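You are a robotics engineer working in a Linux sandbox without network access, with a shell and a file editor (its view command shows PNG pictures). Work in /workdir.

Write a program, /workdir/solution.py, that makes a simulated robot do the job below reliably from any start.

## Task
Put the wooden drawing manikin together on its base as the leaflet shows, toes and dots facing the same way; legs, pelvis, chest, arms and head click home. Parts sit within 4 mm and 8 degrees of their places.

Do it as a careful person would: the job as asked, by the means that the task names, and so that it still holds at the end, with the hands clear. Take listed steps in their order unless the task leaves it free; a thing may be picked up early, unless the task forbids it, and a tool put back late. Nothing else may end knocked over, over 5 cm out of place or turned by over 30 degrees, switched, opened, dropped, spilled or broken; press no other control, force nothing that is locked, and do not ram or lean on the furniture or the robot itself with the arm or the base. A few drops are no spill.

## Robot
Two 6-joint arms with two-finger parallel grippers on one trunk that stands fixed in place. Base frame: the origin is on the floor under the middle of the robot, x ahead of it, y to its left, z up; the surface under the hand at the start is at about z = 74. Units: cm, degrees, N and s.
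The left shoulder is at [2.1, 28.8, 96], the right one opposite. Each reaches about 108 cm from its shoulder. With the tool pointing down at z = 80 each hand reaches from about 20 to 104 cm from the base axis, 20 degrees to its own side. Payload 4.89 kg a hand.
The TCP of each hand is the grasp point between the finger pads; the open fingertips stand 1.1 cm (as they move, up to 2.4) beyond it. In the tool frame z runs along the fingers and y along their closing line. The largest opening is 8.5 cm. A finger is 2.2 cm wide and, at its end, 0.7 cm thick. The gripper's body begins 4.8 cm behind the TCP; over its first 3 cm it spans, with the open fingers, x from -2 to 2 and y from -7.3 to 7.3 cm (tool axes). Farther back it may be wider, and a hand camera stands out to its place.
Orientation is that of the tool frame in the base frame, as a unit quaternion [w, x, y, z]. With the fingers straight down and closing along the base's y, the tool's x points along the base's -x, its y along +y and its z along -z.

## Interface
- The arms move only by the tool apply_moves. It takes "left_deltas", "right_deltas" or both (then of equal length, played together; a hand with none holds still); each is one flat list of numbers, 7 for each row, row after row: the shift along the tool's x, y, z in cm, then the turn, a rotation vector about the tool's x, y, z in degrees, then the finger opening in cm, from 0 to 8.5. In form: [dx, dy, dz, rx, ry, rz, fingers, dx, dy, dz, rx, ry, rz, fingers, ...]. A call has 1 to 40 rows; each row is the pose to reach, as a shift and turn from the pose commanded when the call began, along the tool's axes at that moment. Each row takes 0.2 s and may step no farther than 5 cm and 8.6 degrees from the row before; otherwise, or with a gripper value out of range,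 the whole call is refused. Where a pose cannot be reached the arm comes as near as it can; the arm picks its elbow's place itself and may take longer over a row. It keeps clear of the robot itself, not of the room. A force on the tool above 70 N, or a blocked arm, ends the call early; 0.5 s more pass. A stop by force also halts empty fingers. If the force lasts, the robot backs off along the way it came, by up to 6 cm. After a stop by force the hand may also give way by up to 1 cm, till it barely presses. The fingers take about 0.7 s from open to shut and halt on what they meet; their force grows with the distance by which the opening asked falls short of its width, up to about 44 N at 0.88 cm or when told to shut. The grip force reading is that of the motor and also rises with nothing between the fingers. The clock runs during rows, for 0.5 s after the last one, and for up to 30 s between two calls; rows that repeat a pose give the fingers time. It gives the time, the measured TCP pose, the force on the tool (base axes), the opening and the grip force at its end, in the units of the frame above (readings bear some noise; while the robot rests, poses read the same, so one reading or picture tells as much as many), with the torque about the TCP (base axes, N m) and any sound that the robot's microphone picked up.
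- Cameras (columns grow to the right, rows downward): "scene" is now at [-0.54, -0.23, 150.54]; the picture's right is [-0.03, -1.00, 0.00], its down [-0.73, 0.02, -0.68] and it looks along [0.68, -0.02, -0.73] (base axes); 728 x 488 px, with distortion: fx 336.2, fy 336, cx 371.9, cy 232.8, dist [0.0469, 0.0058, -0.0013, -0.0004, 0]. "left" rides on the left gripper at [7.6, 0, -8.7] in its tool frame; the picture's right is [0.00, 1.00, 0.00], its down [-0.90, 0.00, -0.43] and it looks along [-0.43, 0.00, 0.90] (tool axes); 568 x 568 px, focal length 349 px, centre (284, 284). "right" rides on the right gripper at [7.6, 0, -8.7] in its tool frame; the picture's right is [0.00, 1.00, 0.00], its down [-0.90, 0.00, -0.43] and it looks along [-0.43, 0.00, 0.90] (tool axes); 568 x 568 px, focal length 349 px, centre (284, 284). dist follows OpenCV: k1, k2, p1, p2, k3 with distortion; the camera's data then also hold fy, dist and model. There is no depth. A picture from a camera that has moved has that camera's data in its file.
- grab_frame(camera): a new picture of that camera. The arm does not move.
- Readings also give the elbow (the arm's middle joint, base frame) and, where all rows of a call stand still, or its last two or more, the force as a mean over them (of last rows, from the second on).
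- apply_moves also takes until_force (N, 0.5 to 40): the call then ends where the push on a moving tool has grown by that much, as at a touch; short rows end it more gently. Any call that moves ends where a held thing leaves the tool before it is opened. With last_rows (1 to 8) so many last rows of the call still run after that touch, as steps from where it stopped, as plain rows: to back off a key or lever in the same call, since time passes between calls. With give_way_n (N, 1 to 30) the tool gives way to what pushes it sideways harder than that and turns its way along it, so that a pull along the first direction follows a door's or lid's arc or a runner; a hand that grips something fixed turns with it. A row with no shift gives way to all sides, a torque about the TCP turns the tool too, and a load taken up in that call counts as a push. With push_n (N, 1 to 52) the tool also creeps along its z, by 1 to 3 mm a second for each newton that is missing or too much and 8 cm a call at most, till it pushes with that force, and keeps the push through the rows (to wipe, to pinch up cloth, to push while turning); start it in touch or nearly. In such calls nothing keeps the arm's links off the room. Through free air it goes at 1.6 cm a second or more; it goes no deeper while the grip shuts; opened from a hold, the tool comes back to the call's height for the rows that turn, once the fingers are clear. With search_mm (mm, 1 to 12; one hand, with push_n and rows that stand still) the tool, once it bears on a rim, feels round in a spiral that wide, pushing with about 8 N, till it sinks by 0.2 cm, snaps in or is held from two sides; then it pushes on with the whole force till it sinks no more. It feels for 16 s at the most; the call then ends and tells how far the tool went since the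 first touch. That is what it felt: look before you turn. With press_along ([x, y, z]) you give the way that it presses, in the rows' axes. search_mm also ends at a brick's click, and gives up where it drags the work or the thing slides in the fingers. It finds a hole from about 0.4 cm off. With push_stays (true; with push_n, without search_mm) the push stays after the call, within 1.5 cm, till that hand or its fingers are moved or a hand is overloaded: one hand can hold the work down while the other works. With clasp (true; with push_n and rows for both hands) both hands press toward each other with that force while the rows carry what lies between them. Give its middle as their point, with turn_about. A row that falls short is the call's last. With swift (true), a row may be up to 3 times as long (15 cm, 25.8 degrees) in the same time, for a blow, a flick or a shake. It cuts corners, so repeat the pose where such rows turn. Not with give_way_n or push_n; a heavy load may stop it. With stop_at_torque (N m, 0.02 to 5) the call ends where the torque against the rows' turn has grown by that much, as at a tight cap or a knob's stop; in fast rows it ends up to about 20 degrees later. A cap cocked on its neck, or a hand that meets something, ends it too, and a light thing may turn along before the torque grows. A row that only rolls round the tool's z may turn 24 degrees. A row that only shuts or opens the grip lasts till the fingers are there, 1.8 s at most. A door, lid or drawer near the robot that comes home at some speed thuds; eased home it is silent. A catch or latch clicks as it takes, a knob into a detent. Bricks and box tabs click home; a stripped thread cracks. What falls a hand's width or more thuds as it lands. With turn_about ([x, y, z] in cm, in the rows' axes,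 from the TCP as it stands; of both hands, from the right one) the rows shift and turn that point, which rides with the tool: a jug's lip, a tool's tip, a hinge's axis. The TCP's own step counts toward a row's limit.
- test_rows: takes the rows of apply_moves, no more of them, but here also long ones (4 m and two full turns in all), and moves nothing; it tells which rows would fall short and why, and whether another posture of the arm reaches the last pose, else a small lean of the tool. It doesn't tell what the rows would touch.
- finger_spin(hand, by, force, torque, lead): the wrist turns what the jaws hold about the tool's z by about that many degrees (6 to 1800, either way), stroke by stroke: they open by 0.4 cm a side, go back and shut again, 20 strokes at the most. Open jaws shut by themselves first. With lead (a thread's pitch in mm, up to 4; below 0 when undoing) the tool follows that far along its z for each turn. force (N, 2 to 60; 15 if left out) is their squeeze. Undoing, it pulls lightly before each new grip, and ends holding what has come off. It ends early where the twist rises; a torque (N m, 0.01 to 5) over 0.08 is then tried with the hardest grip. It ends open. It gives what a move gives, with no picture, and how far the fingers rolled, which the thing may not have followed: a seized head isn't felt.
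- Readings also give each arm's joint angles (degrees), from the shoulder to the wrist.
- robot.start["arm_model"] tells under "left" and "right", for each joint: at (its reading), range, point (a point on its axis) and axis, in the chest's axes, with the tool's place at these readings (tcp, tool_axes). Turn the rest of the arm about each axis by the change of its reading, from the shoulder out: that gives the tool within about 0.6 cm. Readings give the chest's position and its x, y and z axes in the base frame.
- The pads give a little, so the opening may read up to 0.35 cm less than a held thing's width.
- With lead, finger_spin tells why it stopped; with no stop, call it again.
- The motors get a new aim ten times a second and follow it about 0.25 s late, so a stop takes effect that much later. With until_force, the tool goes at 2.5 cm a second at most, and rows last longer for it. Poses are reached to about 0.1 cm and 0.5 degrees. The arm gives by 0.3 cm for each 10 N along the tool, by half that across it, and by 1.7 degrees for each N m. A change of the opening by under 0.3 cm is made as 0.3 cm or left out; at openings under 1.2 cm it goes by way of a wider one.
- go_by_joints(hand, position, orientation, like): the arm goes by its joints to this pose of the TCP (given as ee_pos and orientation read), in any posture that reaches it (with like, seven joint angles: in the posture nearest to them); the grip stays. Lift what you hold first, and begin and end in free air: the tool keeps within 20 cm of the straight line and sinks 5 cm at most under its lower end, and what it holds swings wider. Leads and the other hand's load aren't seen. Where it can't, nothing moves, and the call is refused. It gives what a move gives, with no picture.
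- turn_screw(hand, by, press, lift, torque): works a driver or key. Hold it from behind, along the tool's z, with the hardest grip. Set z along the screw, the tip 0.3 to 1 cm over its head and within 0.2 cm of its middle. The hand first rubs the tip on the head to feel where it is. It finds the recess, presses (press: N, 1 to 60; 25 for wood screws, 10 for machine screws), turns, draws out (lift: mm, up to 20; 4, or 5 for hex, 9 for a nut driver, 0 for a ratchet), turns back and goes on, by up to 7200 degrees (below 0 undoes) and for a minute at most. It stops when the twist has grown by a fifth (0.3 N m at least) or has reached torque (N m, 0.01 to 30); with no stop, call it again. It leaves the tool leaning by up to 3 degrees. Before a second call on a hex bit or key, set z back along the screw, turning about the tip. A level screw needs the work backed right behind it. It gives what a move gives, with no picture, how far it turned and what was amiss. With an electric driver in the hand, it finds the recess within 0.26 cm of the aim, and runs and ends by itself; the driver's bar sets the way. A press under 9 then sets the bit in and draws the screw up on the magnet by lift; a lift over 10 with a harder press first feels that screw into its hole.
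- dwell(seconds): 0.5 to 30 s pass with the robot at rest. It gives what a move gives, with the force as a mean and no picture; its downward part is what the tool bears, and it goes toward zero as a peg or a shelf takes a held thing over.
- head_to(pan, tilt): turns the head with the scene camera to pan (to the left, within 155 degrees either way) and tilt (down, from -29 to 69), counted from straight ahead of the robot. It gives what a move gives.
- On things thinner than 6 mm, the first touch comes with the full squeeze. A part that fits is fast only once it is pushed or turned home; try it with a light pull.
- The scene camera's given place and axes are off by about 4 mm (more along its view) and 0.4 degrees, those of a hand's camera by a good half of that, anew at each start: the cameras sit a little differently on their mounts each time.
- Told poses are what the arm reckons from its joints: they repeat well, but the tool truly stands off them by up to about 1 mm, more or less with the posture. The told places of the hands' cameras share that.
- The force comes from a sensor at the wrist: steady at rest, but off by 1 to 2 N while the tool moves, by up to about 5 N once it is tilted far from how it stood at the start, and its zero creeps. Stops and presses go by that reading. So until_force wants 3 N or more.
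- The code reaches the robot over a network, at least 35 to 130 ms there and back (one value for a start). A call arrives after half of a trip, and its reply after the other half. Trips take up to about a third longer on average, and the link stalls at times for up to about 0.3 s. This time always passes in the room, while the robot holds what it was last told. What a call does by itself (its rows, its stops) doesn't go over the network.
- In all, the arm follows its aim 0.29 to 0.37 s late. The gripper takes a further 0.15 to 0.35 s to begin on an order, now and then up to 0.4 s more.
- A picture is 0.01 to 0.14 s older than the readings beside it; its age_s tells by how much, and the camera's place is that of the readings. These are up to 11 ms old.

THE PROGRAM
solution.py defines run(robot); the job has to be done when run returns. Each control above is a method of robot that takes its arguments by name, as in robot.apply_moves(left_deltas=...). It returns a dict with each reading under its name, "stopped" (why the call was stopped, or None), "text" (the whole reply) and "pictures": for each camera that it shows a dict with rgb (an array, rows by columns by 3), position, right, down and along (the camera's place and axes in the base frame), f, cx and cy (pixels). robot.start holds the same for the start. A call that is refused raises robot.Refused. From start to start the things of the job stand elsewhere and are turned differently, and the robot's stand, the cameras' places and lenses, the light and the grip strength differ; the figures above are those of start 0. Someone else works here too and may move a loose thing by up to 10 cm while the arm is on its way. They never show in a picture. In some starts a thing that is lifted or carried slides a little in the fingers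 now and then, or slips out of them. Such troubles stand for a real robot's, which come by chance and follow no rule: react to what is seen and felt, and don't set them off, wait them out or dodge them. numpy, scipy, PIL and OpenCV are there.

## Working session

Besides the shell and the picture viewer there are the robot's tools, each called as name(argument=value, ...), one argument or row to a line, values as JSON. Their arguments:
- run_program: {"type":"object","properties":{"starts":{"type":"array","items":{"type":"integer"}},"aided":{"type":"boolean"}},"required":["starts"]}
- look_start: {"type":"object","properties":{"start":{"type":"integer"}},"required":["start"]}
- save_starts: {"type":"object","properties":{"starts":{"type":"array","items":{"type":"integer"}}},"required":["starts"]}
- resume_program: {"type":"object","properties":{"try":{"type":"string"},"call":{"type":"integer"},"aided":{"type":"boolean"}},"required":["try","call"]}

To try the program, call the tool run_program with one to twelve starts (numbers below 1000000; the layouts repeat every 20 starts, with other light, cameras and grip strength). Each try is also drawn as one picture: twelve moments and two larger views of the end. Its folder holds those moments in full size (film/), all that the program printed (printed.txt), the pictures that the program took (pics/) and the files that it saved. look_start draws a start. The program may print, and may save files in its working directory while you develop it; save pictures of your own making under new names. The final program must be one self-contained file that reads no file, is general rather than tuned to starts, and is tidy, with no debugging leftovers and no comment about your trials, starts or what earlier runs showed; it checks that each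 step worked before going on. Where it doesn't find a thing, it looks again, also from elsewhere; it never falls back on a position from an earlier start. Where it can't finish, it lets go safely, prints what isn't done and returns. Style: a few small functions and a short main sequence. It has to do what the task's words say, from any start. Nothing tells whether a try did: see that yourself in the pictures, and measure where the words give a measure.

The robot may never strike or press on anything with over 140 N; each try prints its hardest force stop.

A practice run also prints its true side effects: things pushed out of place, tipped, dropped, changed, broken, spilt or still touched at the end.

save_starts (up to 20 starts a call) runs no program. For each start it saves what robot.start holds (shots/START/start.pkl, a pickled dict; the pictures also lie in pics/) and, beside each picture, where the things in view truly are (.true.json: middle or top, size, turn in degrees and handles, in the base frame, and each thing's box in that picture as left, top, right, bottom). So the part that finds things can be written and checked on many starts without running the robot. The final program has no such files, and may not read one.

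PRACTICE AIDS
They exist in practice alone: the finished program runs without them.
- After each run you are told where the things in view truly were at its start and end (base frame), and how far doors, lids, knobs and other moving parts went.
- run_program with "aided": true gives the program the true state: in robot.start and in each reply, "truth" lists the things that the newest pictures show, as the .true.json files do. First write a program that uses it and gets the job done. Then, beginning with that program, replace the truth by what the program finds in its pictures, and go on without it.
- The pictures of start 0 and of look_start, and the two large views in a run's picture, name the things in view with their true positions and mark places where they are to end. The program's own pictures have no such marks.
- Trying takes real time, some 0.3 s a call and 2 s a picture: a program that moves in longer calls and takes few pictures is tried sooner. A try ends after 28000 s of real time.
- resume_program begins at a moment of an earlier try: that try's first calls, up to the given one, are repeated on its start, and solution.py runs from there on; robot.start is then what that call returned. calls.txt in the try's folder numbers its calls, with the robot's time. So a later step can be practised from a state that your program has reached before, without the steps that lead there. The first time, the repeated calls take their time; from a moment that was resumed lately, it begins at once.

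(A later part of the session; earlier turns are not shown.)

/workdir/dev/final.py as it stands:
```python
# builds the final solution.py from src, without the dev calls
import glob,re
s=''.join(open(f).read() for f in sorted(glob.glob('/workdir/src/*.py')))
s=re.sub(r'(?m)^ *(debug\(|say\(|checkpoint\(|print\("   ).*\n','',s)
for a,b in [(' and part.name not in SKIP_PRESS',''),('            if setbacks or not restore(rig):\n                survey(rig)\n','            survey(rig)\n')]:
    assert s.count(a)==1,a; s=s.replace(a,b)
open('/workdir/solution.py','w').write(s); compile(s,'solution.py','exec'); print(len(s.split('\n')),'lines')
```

View /workdir/pics/m.png

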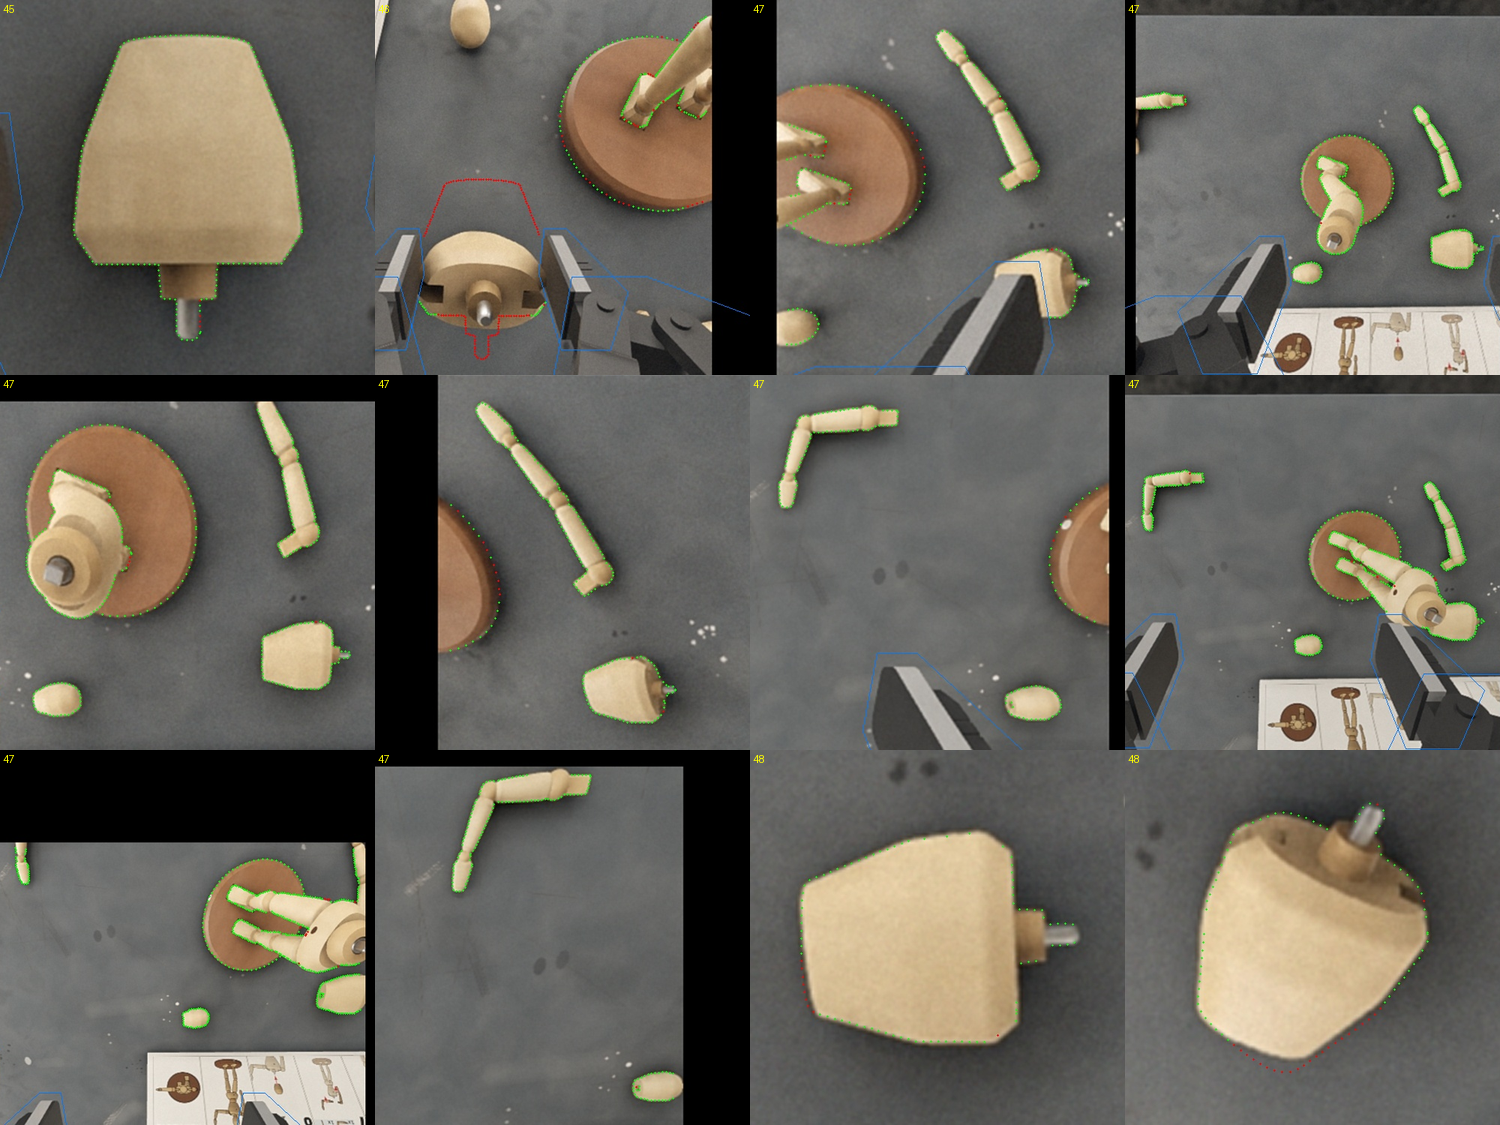

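```bash
cd /workdir && python3 dev/final.py && sed -n 1,470p solution.py
```

```text
1416 lines
"""Puts the wooden drawing manikin together on its base.

Every part has a small model, whose outline is fitted to the pictures of the hand cameras.
One hand stands a part up over its place, both cameras line it up, and it is pressed home.
Lengths are in cm, angles in degrees, and poses are 4 x 4 matrices in the robot's base frame.
"""
from collections import Counter, namedtuple
from contextlib import suppress
from copy import copy
from functools import cache
from itertools import chain, islice, product, takewhile

import cv2
import numpy as np
from numpy.linalg import inv, norm
from scipy.spatial import Delaunay, cKDTree
from scipy.spatial.distance import cdist
from scipy.spatial.transform import Rotation

X, Y, UP = np.eye(3)
TABLE = 74.0
SIDE = {"left": 1, "right": -1}
OTHER = {"left": "right", "right": "left"}


class Trouble(Exception):
    """A step did not work out."""


class Dropped(Trouble):
    """A part has left the fingers."""


# ---------------------------------------------------------------- poses

def unit(v):
    return np.asarray(v, float) / norm(v)


def pose(axes, origin):
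    T = np.eye(4)
    T[:3, :3], T[:3, 3] = axes, origin
    return T


def shift(v):
    return pose(np.eye(3), v)


def twist(v):
    """The pose of a shift and a rotation vector in radians."""
    return pose(Rotation.from_rotvec(v[3:]).as_matrix(), v[:3])


def untwist(T):
    return np.r_[T[:3, 3], Rotation.from_matrix(T[:3, :3]).as_rotvec()]


def turn(axis, angle):
    return twist(np.r_[0, 0, 0, unit(axis) * np.radians(angle)])


def apply(T, points):
    return np.asarray(points, float) @ T[:3, :3].T + T[:3, 3]


def apart(A, B):
    """The distance and the angle between two poses."""
    v = untwist(inv(A) @ B)
    return np.array([norm(v[:3]), np.degrees(norm(v[3:]))])


def heading(v):
    return np.degrees(np.arctan2(v[1], v[0]))


def frame(y, z, origin):
    """The pose with this z axis and a y axis as near to the given one as can be."""
    x = unit(np.cross(y, z))
    return pose(np.c_[x, np.cross(unit(z), x), unit(z)], origin)


# ---------------------------------------------------------------- the parts
# A part's axes are those of the finished figure: x to its left, y to its back, z up.

WOOD, STAINED, STEEL, HOLE, FINGER, NOTHING = range(6)
FACETS = 36


def lathe(*rings, power=2, facets=FACETS):
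    """The corners of rings (z, radius) or (z, x radius, y radius) round the z axis."""
    a = np.arange(facets) * 2 * np.pi / facets
    c, s = (np.sign(v) * np.abs(v) ** (2 / power) for v in (np.cos(a), np.sin(a)))
    return np.vstack([np.c_[ring[1] * c, ring[-1] * s, np.full(facets, ring[0])] for ring in rings])


def block(*levels):
    """The corners of rectangles (z, half width, y from, y to, bevel)."""
    return np.array([[s * x, y, z] for z, w, a, b, c in levels for s in (1, -1)
                     for x, y in ((w - c, a), (w, a + c), (w, b - c), (w - c, b))])


def ball(centre, r):
    return lathe(*[(r * np.sin(a), r * np.cos(a)) for a in np.linspace(-1.45, 1.45, 13)]) + centre


def limb(a, b, ra, rb, gap):
    length = norm(b - a)
    rings = (gap, .89 * ra), (gap + .32, ra), (length - gap - .32, rb), (length - gap, .89 * rb)
    return apply(frame(Y, b - a, a), lathe(*rings))


def leg(knee, hip):
    ankle, knee, hip = np.array([[0, 0, 1.92], knee, hip])
    foot = block((0, .78, -3.01, .85, .31), (.1, .86, -3.09, .93, .31), (.71, .86, -3.09, .93, .31),
                 (1.52, .6, -.9, .73, .3))
    cap = lathe((-.6, .73), (-.3, .91), (.28, .9), (.6, .72)) + hip
    pin = lathe((.6, .24), (1.33, .24), (1.5, .15)) + hip
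    wood = (foot, ball(ankle, .63), limb(ankle, knee, .66, .96, .6), ball(knee, .81),
            limb(knee, hip, .89, 1.17, .69), cap)
    return [(WOOD, piece) for piece in wood] + [(STEEL, pin)]


def arm(side, elbow, wrist):
    shoulder, elbow, wrist = np.array([[0, 0, 0], elbow, wrist])
    tenon = block((.6, .37, -.56, .56, .09), (2.17, .37, -.56, .56, .09), (2.26, .28, -.47, .47, 0))
    palm = lathe((.28, .6, .32), (.58, .75, .4), (2.07, .54, .29), (2.41, .37, .2))
    wood = (tenon[:, [2, 0, 1]] * [-side, 1, 1], ball(shoulder, .91), limb(shoulder, elbow, .84, .69, .56),
            ball(elbow, .67), limb(elbow, wrist, .73, .53, .55), ball(wrist, .49),
            apply(frame(Y, [.05, 0, side], wrist), palm))
    return [(WOOD, piece) for piece in wood]


Grip = namedtuple("Grip", "point grain width")


class Part:
    """A rigid part, made of convex pieces (stuff, corners).

    rests: the directions that may point up when it lies on the table, the handiest first.
    place: its origin, and yaw: its turn, in the base's axes when it is home; joint: where it meets the parts that bear it.
    entry: how far above its place it first meets them; snug: how far above it a proper fit may begin to bind.
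    grip: the point where it is held, its long direction and its thickness there.
    slopes: the slopes of the hand with which it can be put on, best first.
    """

    def __init__(self, name, pieces, rests, place=(0, 0, 0), entry=0, grip=None, slopes=(), joint=(0, 0, 0),
                 is_round=False, snug=.32, yaw=0):
        self.name, self.pieces, self.place = name, pieces, shift(place) @ turn(UP, yaw)
        self.entry, self.snug = entry, snug
        self.grip, self.slopes, self.joint, self.is_round = grip, slopes, shift(joint), is_round
        skin = np.vstack([p + t * (np.roll(p, FACETS if len(p) > FACETS else 3, 0) - p)
                          for _, p in pieces for t in np.arange(0, 1, .125)])
        self.skin = skin[np.unique(np.round(skin / .35), axis=0, return_index=True)[1]]
        self.middle = (skin.min(0) + skin.max(0)) / 2
        self.top = skin[skin[:, 2] > skin[:, 2].max() - .01].mean(0)
        self.radius = norm(skin - self.middle, axis=1).max()
        self.rests = []
        for up in rests:
            T = inv(frame([1, 1, 1], up, self.middle))
            self.rests.append(shift(-UP * apply(T, skin)[:, 2].min()) @ T)
        self.underside = -np.round(rests[0])


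BASE = Part("base", [(STAINED, lathe((0, 6.37), (1.42, 6.37), (1.8, 6.01), facets=96)),
                     (HOLE, block((1.8, .88, -2.11, 1.93, 0)) + 1.5 * X),
                     (HOLE, block((1.8, .88, -4.71, -.67, 0)) - 1.5 * X)], [UP])
POCKET_GRIPS = [Grip((4.37, 0, 1.8), Y, 4), Grip((-4.33, -2.3, 1.8), Y, 3.9)]
STRAIGHT_LEG = Part("straight leg", leg([-.05, 0, 7.91], [-.1, 0, 14.2]), [[-1, 0, .016], [1, 0, .03], [0, -1, .02]],
                    (1.5, .95, 1.2), .6, Grip((-.08, 0, 11.3), UP, 2.2), (45, 55, 35))
BENT_LEG = Part("bent leg", leg([.05, -.5, 8.11], [.1, 2.59, 14.2]), [[-1, 0, .03], [1, 0, .016], [0, -1, .18]],
                (-1.5, -1.6, 1.2), .6, Grip((.03, -.33, 6), (0, -.5, 6.19), 1.85), (45, 35, 55), yaw=1.3)
PELVIS = Part("pelvis", [(WOOD, lathe((0, 2.31, 1.43), (.45, 2.69, 1.67), (1.4, 2.62, 1.62), (2.81, 1.96, 1.22), power=2.5)),
                         (STEEL, lathe((2.81, .52), (4.67, .52))),
                         (STEEL, block((4.67, .32, -.32, .32, .06), (5.66, .32, -.32, .32, .06), (5.72, .26, -.26, .26, 0))),
                         (HOLE, lathe((0, .29)) + 1.4 * X), (HOLE, lathe((0, .29)) - 1.4 * X)],
              [[0, 1, -.29], [0, -1, -.29], [0, 1, -.05], [0, -1, -.05], UP],
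              (0, 1, 16), .9, Grip((0, 0, .85), UP, 5.35), (35, 25, 45))
WAIST = Part("waist ball", [(WOOD, lathe((0, 1.17), (.44, 1.42), (.95, 1.51), (1.46, 1.42), (1.9, 1.17))),
                            (HOLE, lathe((1.9, .56))), (HOLE, lathe((0, .56)))], [UP, Y],
             (0, 1, 18.8), 2.9, Grip((0, 0, .95), UP, 3.0), (50, 60, 40), is_round=True, snug=.9)
CHEST = Part("chest", [(WOOD, lathe((0, 1.81, 1.13), (2.81, 2.73, 1.69), (4.88, 2.84, 1.78), (5.61, 2.29, 1.44), power=2.5)),
                       (WOOD, lathe((5.61, .73), (6.4, .66))), (STEEL, lathe((6.4, .28), (7.17, .28), (7.31, .18))),
                       (HOLE, block((0, .36, -.36, .36, 0)))],
             [[0, 1, .086], [0, -1, .086], UP, [1, 0, .05]], (0, 1, 20.7), 1.0, Grip((0, 0, 3.8), UP, 5.6), (45, 35, 55, 25))
STRAIGHT_ARM = Part("straight arm", arm(-1, [-1.09, 0, -5.08], [-1.11, 0, -9.38]), [[0, -1, .03], [0, 1, .03]],
                    (-3.94, .97, 25.43), 1.45, Grip((-.88, 0, -4.1), (1.09, 0, 5.08), 1.45), (5, -5), 1.7 * X)
BENT_ARM = Part("bent arm", arm(1, [4.83, 0, .44], [5.92, 0, 4.56]), [[-.02, -1, -.06], [-.02, 1, -.06]],
                (3.94, .97, 25.43), 1.45, Grip((1.6, 0, .15), (4.83, 0, .44), 1.7), (0,), -1.7 * X)
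HEAD = Part("head", [(WOOD, lathe((0, .96), (1.23, 1.4), (2.59, 1.49), (3.45, 1.15), (3.71, .92), (3.97, .32))),
                     (HOLE, lathe((0, .3)))], [[0, 1, .07], UP], (0, 1, 27.1), .9, Grip((0, 0, 2.1), UP, 2.95),
            (45, 35, 55, 25), is_round=True, snug=.78)
SECOND_GRIPS = {STRAIGHT_LEG: Grip((-.03, 0, 5.8), UP, 1.8), BENT_LEG: Grip((.07, .7, 10.5), (0, 3.09, 6.09), 2.1),
                STRAIGHT_ARM: Grip(2.1 * X, X, 1.1), BENT_ARM: Grip(-2.1 * X, X, 1.1)}
LIMBS = list(SECOND_GRIPS)
LEAFLET = [(x, y, h) for h in range(28) for y in range(-23, 24) for x in (h * .54 - 1.5, 18.5 - h * .16)]
DOTS = {PELVIS: (0, -1.66, 1.24), CHEST: (0, -1.72, 3.45)}
ORDER = [STRAIGHT_LEG, BENT_LEG, PELVIS, WAIST, CHEST, BENT_ARM, STRAIGHT_ARM, HEAD]


@cache
def figure_of(count):
    """The base with so many parts on it, as one rigid thing."""
    pieces = [(stuff, np.maximum(apply(part.place, points), [-np.inf, -np.inf, 1.8]))
              for part in ORDER[:count] for stuff, points in part.pieces if stuff != HOLE]
    return Part("figure", BASE.pieces[:1] + BASE.pieces[1 + count:] + pieces, [UP]) if count else BASE


# ---------------------------------------------------------------- the robot's build

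JOINT_RANGE = np.array([[-165, 165], [-90, 107], [12, 158], [-60, 267], [14, 142], [-170, 170]])
CAMERA = frame([-.903, 0, -.429], [-.429, 0, .903], [7.6, 0, -8.7])


def posture(hand, joints):
    """The points along an arm from the shoulder to the last joint, and the tool's pose."""
    s, q = SIDE[hand], np.radians(joints)
    out = np.array([np.cos(q[0]), -s * np.sin(q[0]), 0])
    inward = s * np.array([out[1], -out[0], 0])
    pitch = q[1] + q[2] - q[3]
    upper, lower, normal, link = (np.sin(a) * out + np.cos(a) * UP for a in (q[1], q[1] + q[2], pitch, pitch + np.pi / 2))
    root = np.array([6, 42 * s, 96])
    elbow = root + 42.5 * upper
    wrist = elbow + 39.2 * lower
    hub = wrist + 13.4 * inward + 10 * link
    z = np.cos(q[4]) * inward - np.sin(q[4]) * normal
    x = s * np.sin(q[5]) * np.cross(z, link) - np.cos(q[5]) * link
    points = np.array([root + 13.8 * inward, elbow + 13.8 * inward, elbow, wrist, wrist + 13.4 * inward, hub])
    return points, pose(np.c_[x, np.cross(z, x), z], hub + 24.2 * z)


def joints_for(hand, T, spare=0):
    """The six joint angles that give a tool pose, or None if it can't be reached with so many degrees to spare."""
    s, x, z = SIDE[hand], T[:3, 0], T[:3, 2]
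    hub = T[:3, 3] - 24.2 * z - [6, 42 * s, 96]
    bearing = np.arctan2(hub[1], hub[0]) + s * np.arcsin(13.4 / max(norm(hub[:2]), 13.4))
    out = np.array([np.cos(bearing), np.sin(bearing), 0])
    pitch = np.arctan2(-z @ out, -z[2])
    link = np.cos(pitch) * out - np.sin(pitch) * UP
    u, v = (hub - 10 * link) @ out, (hub - 10 * link)[2]
    bend = np.arccos(np.clip((u * u + v * v - 42.5 ** 2 - 39.2 ** 2) / (2 * 42.5 * 39.2), -1, 1))
    lean = np.arctan2(u, v) - np.arctan2(39.2 * np.sin(bend), 42.5 + 39.2 * np.cos(bend))
    swing = np.arccos(np.clip(s * (z[0] * out[1] - z[1] * out[0]), -1, 1))
    roll = np.arctan2(s * x @ np.cross(z, link), -x @ link)
    q = np.degrees([-s * bearing, lean, bend, lean + bend - pitch, swing, roll])
    return q if np.all((q > JOINT_RANGE[:, 0] + spare * np.array([1, 1, 3, 1, .5, 1])) & (q < JOINT_RANGE[:, 1] - spare)) else None


def fingertip(opening):
    """How far the fingertips stand beyond the TCP."""
    return np.sqrt(5.7 ** 2 - (opening / 2 - .6) ** 2) - 3.3


def hand_balls(opening):
    """Balls (x, y, z, radius) that cover the hand, in the tool's axes."""
    tip, w = fingertip(opening), opening / 2
    finger = [(x, w + .36, tip - d, .36) for x in (-.8, 0, .8) for d in (.3, .9)]
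    finger += [(x, w + .55, tip - d, .58) for x in (-.55, .55) for d in (1.6, 2.4, 3.2)]
    finger += [(0, w + 1.3, tip - 4.6, 1.5), (0, w + 2.2, tip - 6, 2), (0, w / 2 + 3.2, -6.5, 2.1), (0, 4.4, -8.5, 2.1)]
    body = [(0, 0, z, 4.2) for z in (-9.5, -13, -17, -21)] + [(0, 0, -26, 5), (5, 0, -11.5, 2.5), (8.1, 0, -9.8, 3)]
    return np.array(finger + [(x, -y, z, r) for x, y, z, r in finger] + body)


def arm_balls(hand, joints, tool_balls):
    """Balls that cover a whole arm, in the base frame."""
    points, T = posture(hand, joints)
    links = [np.c_[np.linspace(a, b, n), np.full(n, r)]
             for a, b, n, r in zip(points, points[1:], (7, 3, 8, 4, 3), (6.5, 7, 5.2, 5.2, 5.2))]
    return np.vstack(links + [np.c_[apply(T, tool_balls[:, :3]), tool_balls[:, 3]]])


def hand_pieces(opening):
    """Convex pieces that hide as much from a camera as the hand does."""
    tip, w = fingertip(opening), opening / 2
    pad = block((tip + .08, 1.2, w - .12, w + .85, 0), (tip - 3.9, 1.3, w - .12, w + 1.6, 0))
    knuckle = block((tip - 3.7, 1.7, w - .12, w + 2.2, 0), (tip - 5.6, 2.1, w - .12, w + 3.6, 0), (-7.5, 2.1, .3, 6.5, 0))
    return [pad, knuckle, pad * [1, -1, 1], knuckle * [1, -1, 1]]


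# ---------------------------------------------------------------- fitting models to pictures

LYING = (1, 1, .15, 3, 3, 15)
STANDING = (.5, .5, .1, .3, .3, 3)
SETTLED = (.2, .2, .1, .3, .3, .5)
HELD = (.3, .3, .3, 2, 2, 2)
FIXED = (.02, .02, .02, .02, .02, .02)


class Body:
    """A part that is taken to be at a pose, give or take the spread (cm along and degrees about x, y and z)."""

    def __init__(self, part, at, spread):
        self.part, self.at = part, at
        self.guess = shift(apply(at, part.middle))
        self.pivot = inv(at) @ self.guess
        self.spread = np.r_[spread[:3], np.radians(spread[3:])]
        self.match = 0


class View:
    """A picture, the pose of its camera, and the fingers that stand in it."""

    def __init__(self, picture, mount_error, fingers):
        self.rgb = picture["rgb"].astype(np.float32)
        self.camera = frame(picture["down"], picture["along"], picture["position"]) @ mount_error
        self.focal, self.centre = picture["f"], np.array([picture["cx"], picture["cy"]]) - .5
        self.fingers = [(FINGER, piece) for piece in fingers]

    def pixels(self, points):
        p = apply(inv(self.camera), points)
        return p[..., :2] / np.maximum(p[..., 2:], .5) * self.focal + self.centre

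    def on_plane(self, pixels, z):
        """Where the rays through these pixels meet a level plane."""
        rays = np.insert((pixels - self.centre) / self.focal, 2, 1, -1) @ self.camera[:3, :3].T
        return self.camera[:3, 3] + rays * (z - self.camera[2, 3]) / np.minimum(rays[..., 2:], -.01)

    def inside(self, pixels, border=0):
        return np.all((pixels >= border) & (pixels <= np.array(self.rgb.shape[1::-1]) - 1 - border), -1)

    def facing(self, pieces, at):
        """The pieces of a part at this pose, without the holes that are turned away."""
        eye = apply(inv(at), self.camera[:3, 3])
        return [(stuff, apply(at, points)) for stuff, points in pieces
                if stuff != HOLE or unit(eye - points[0])[2] * (1 if points[0, 2] else -1) > .07]

    def colours(self, pixels):
        return cv2.remap(self.rgb, pixels.astype(np.float32), None, cv2.INTER_LINEAR, borderMode=cv2.BORDER_REPLICATE)


def warmth(rgb):
    return np.log(rgb + 10) @ [1, .25, -1]


def paint(image, pixels, value):
    """Fills the convex hull of the pixels, and returns its corners' indices."""
    hull = cv2.convexHull(pixels.astype(np.float32), returnPoints=False)[:, 0]
    cv2.fillConvexPoly(image, np.round(pixels[hull] * 16).astype(np.int32), value, shift=4)
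    return hull


def pick_out(image, pixels):
    at = np.clip(pixels + .5, 0, np.array(image.shape[1::-1]) - 1).astype(int)
    return image[at[..., 1], at[..., 0]]


def outline(view, bodies):
    """Points on the outlines that should show: rows of position, normal in the picture, stuff, stuff behind, body."""
    eye = view.camera[:3, 3]
    pieces = [(stuff, points, -1) for stuff, points in view.fingers]
    pieces += [(*piece, k) for k, body in enumerate(bodies) for piece in view.facing(body.part.pieces, body.at)]
    base = [k for k, body in enumerate(bodies) if body.part not in ORDER]
    pieces.sort(key=lambda p: -np.inf if p[2] in base and p[0] in (STAINED, HOLE) else -norm(p[1].mean(0) - eye))
    stuffs = np.array([p[0] for p in pieces] + [NOTHING])
    owner = np.full(view.rgb.shape[:2], -1, np.int32)
    hulls = [world[paint(owner, view.pixels(world), i)] for i, (_, world, _) in enumerate(pieces)]
    rows = [np.zeros((0, 8))]
    for i, ((stuff, _, k), hull) in enumerate(zip(pieces, hulls)):
        if stuff == FINGER:
            continue
        loop = np.vstack([hull, hull[:1]])
        sides = np.diff(view.pixels(loop), axis=0)
        ends = np.r_[0, np.cumsum(norm(sides, axis=1))]
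        s = np.arange(.5, min(ends[-1], 3000), 6 if stuff == STAINED else 3)
        points = np.transpose([np.interp(s, ends, c) for c in loop.T])
        j = np.searchsorted(ends, s) - 1
        normals, at = sides[j, ::-1] * [1, -1] / np.diff(ends)[j, None], view.pixels(points)
        near, far = (stuffs[pick_out(owner, at + d * normals)] for d in (1.5, 3.5))
        clear = np.isin(near, (WOOD, STAINED) if stuff == HOLE else (NOTHING, STAINED, HOLE))
        seen = view.inside(at, 6) & (pick_out(owner, at - 1.5 * normals) == i) & clear & (near == far)
        if base and k not in base:
            x, y, z = apply(inv(bodies[base[0]].at), points).T
            seen &= (z > 1.9) | (np.hypot(x, y) > 6.4)
        rows.append(np.c_[points, normals, np.full(len(s), stuff), near, np.full(len(s), k)][seen])
    return np.vstack(rows)


def edge_offsets(view, rows, reach):
    """How many pixels outside of each outline point the picture has a fitting edge; NaN where it has none."""
    normals, stuff, behind = rows[:, None, 3:5], rows[:, 5:6], rows[:, 6:7]
    steps = np.arange(-reach - 3, reach + 3.1, .5)
    line = view.pixels(rows[:, None, :3]) + steps[:, None] * normals
    rgb = np.mean([view.colours(line + a * normals[..., ::-1] * [1, -1]) for a in (-1, 0, 1)], 0)
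    slope = norm(rgb[:, 8:-4] + rgb[:, 7:-5] - rgb[:, 5:-7] - rgb[:, 4:-8], axis=2) / 2
    within, without = rgb[:, 1:-11], rgb[:, 11:-1]
    brighter = within.sum(2) > without.sum(2)
    warmer = np.clip((warmth(within) - warmth(without)) / .15, 0, 1)
    yellower = np.clip(np.log((within + 10) / (without + 10)) @ [-1, 2, -1] / .1, 0, 1)
    score = slope * np.select([stuff == HOLE, stuff == STEEL, stuff == STAINED, behind == NOTHING],
                              [~brighter, .6, warmer, np.maximum(warmer, yellower)], np.maximum(brighter, yellower))
    score = score[:, 1:-1] * (slope[:, 1:-1] >= np.maximum(slope[:, 2:], slope[:, :-2]))
    best, each = (score / (1 + (steps[7:-7] / reach) ** 2)).argmax(1), np.arange(len(rows))
    a, b, c = (slope[each, best + i] for i in range(3))
    return np.where(score[each, best] > 14, steps[7 + best] + .25 * (a - c) / np.minimum(a - 2 * b + c, -1e-3), np.nan)


def fit(bodies, views, reaches=(18, 12, 8, 5, 3, 2, 2), mount_spread=1e-4):
    """Moves the bodies till their outlines lie on the pictures' edges, and notes what share of each does.

    Each camera may be off a little, and all alike by mount_spread; that shared error is returned.
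    """
    told = [view.camera for view in views]
    spread = np.concatenate([b.spread for b in bodies] + [np.repeat([.05, .001], 3)] * len(views)
                            + [np.repeat([1, .02], 3) * mount_spread])
    state = np.zeros((len(spread) // 6, 6))
    for reach in reaches:
        state[:len(bodies)] = [untwist(inv(b.guess) @ b.at @ b.pivot) for b in bodies]
        lhs, rhs = np.diag(spread ** -2), -state.ravel() / spread ** 2
        tally = np.zeros((2, len(bodies)))
        for v, view in enumerate(views, len(bodies)):
            rows = outline(view, bodies)
            if not len(rows):
                continue
            offsets, which = edge_offsets(view, rows, reach), rows[:, 7].astype(int)
            tally += [np.bincount(which, w, len(bodies)) for w in (np.abs(offsets) < 1, None)]
            p, normals = apply(inv(view.camera), rows[:, :3]), rows[:, 3:5]
            pull = np.c_[normals, -(normals * p[:, :2]).sum(1) / p[:, 2]] * view.focal / p[:, 2:]
            J = np.zeros((len(rows),) + state.shape)
            J[:, v] = J[:, -1] = -np.c_[pull, np.cross(p, pull)]
            for k, body in enumerate(bodies):
                M, own = inv(body.at @ body.pivot) @ view.camera, which == k
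                local = pull[own] @ M[:3, :3].T
                J[own, k] = np.c_[local, np.cross(apply(M, p[own]), local)]
            J = J.reshape(len(rows), -1)
            weight = np.nan_to_num(2 / (1 + (offsets / max(.5, reach / 4)) ** 2))
            lhs, rhs = lhs + J.T @ (J * weight[:, None]), rhs + J.T @ (weight * np.nan_to_num(offsets))
        step = np.linalg.solve(lhs, rhs).reshape(state.shape)
        state += step
        for k, body in enumerate(bodies):
            body.at = body.at @ body.pivot @ twist(step[k]) @ inv(body.pivot)
            body.match = tally[0, k] / max(tally[1, k], 15)
        for v, (view, camera) in enumerate(zip(views, told), len(bodies)):
            view.camera = camera @ twist(state[v] + state[-1])
    for view, camera in zip(views, told):
        view.camera = camera
    return twist(state[-1])


def search(body, others, views, motions):
    """The few of many motions that bring a body's outline onto the most edges, each unlike the better ones."""
    scores = np.zeros(len(motions))
    for view in views:
        rows = outline(view, [body] + others)
        rows = rows[(rows[:, 7] == 0) & (rows[:, 5] != HOLE)][::3]
        rgb = cv2.GaussianBlur(view.rgb, (0, 0), 1.5)
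        slopes = np.stack(np.gradient(np.dstack([rgb.mean(2) / 3, warmth(rgb) / .015]), axis=(1, 0)), -1)
        slopes *= ~cover(view, view.fingers)[..., None, None] / np.hypot(norm(slopes, axis=-1, keepdims=True), 1)
        for some in np.array_split(np.arange(len(motions)), 40):
            points = rows[:, :3] @ motions[some, :3, :3].transpose(0, 2, 1) + motions[some, None, :3, 3]
            light, warm = np.einsum("mpcd,pd->cmp", pick_out(slopes, view.pixels(points)), rows[:, 3:5])
            scores[some] += (light ** 4 - warm ** 3).sum(1)
    ranked = motions[np.argsort(-scores)[:500]]
    marks = np.array([apply(motion @ body.at, body.part.skin[::50]) for motion in ranked])
    return [ranked[k] for k in range(len(ranked)) if np.all(norm(marks[:k] - marks[k], axis=2).max(1) > .3)][:3]


def locate(part, at, figure, views, motions):
    """Bodies for a part and the figure, fitted to the views; if the part isn't at this pose, the motions are tried."""
    def fitted(motion):
        bodies = [Body(part, motion @ at, HELD), copy(figure)]
        fit(bodies, views, (10, 6, 4, 3, 2, 2))
        return bodies

    first = fitted(np.eye(4))
    others = search(Body(part, at, HELD), first[1:], views, motions) if first[0].match < .75 else []
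    return max([first, *map(fitted, others)], key=lambda bodies: bodies[0].match + .1 * (bodies is first))


# ---------------------------------------------------------------- moving and looking
```

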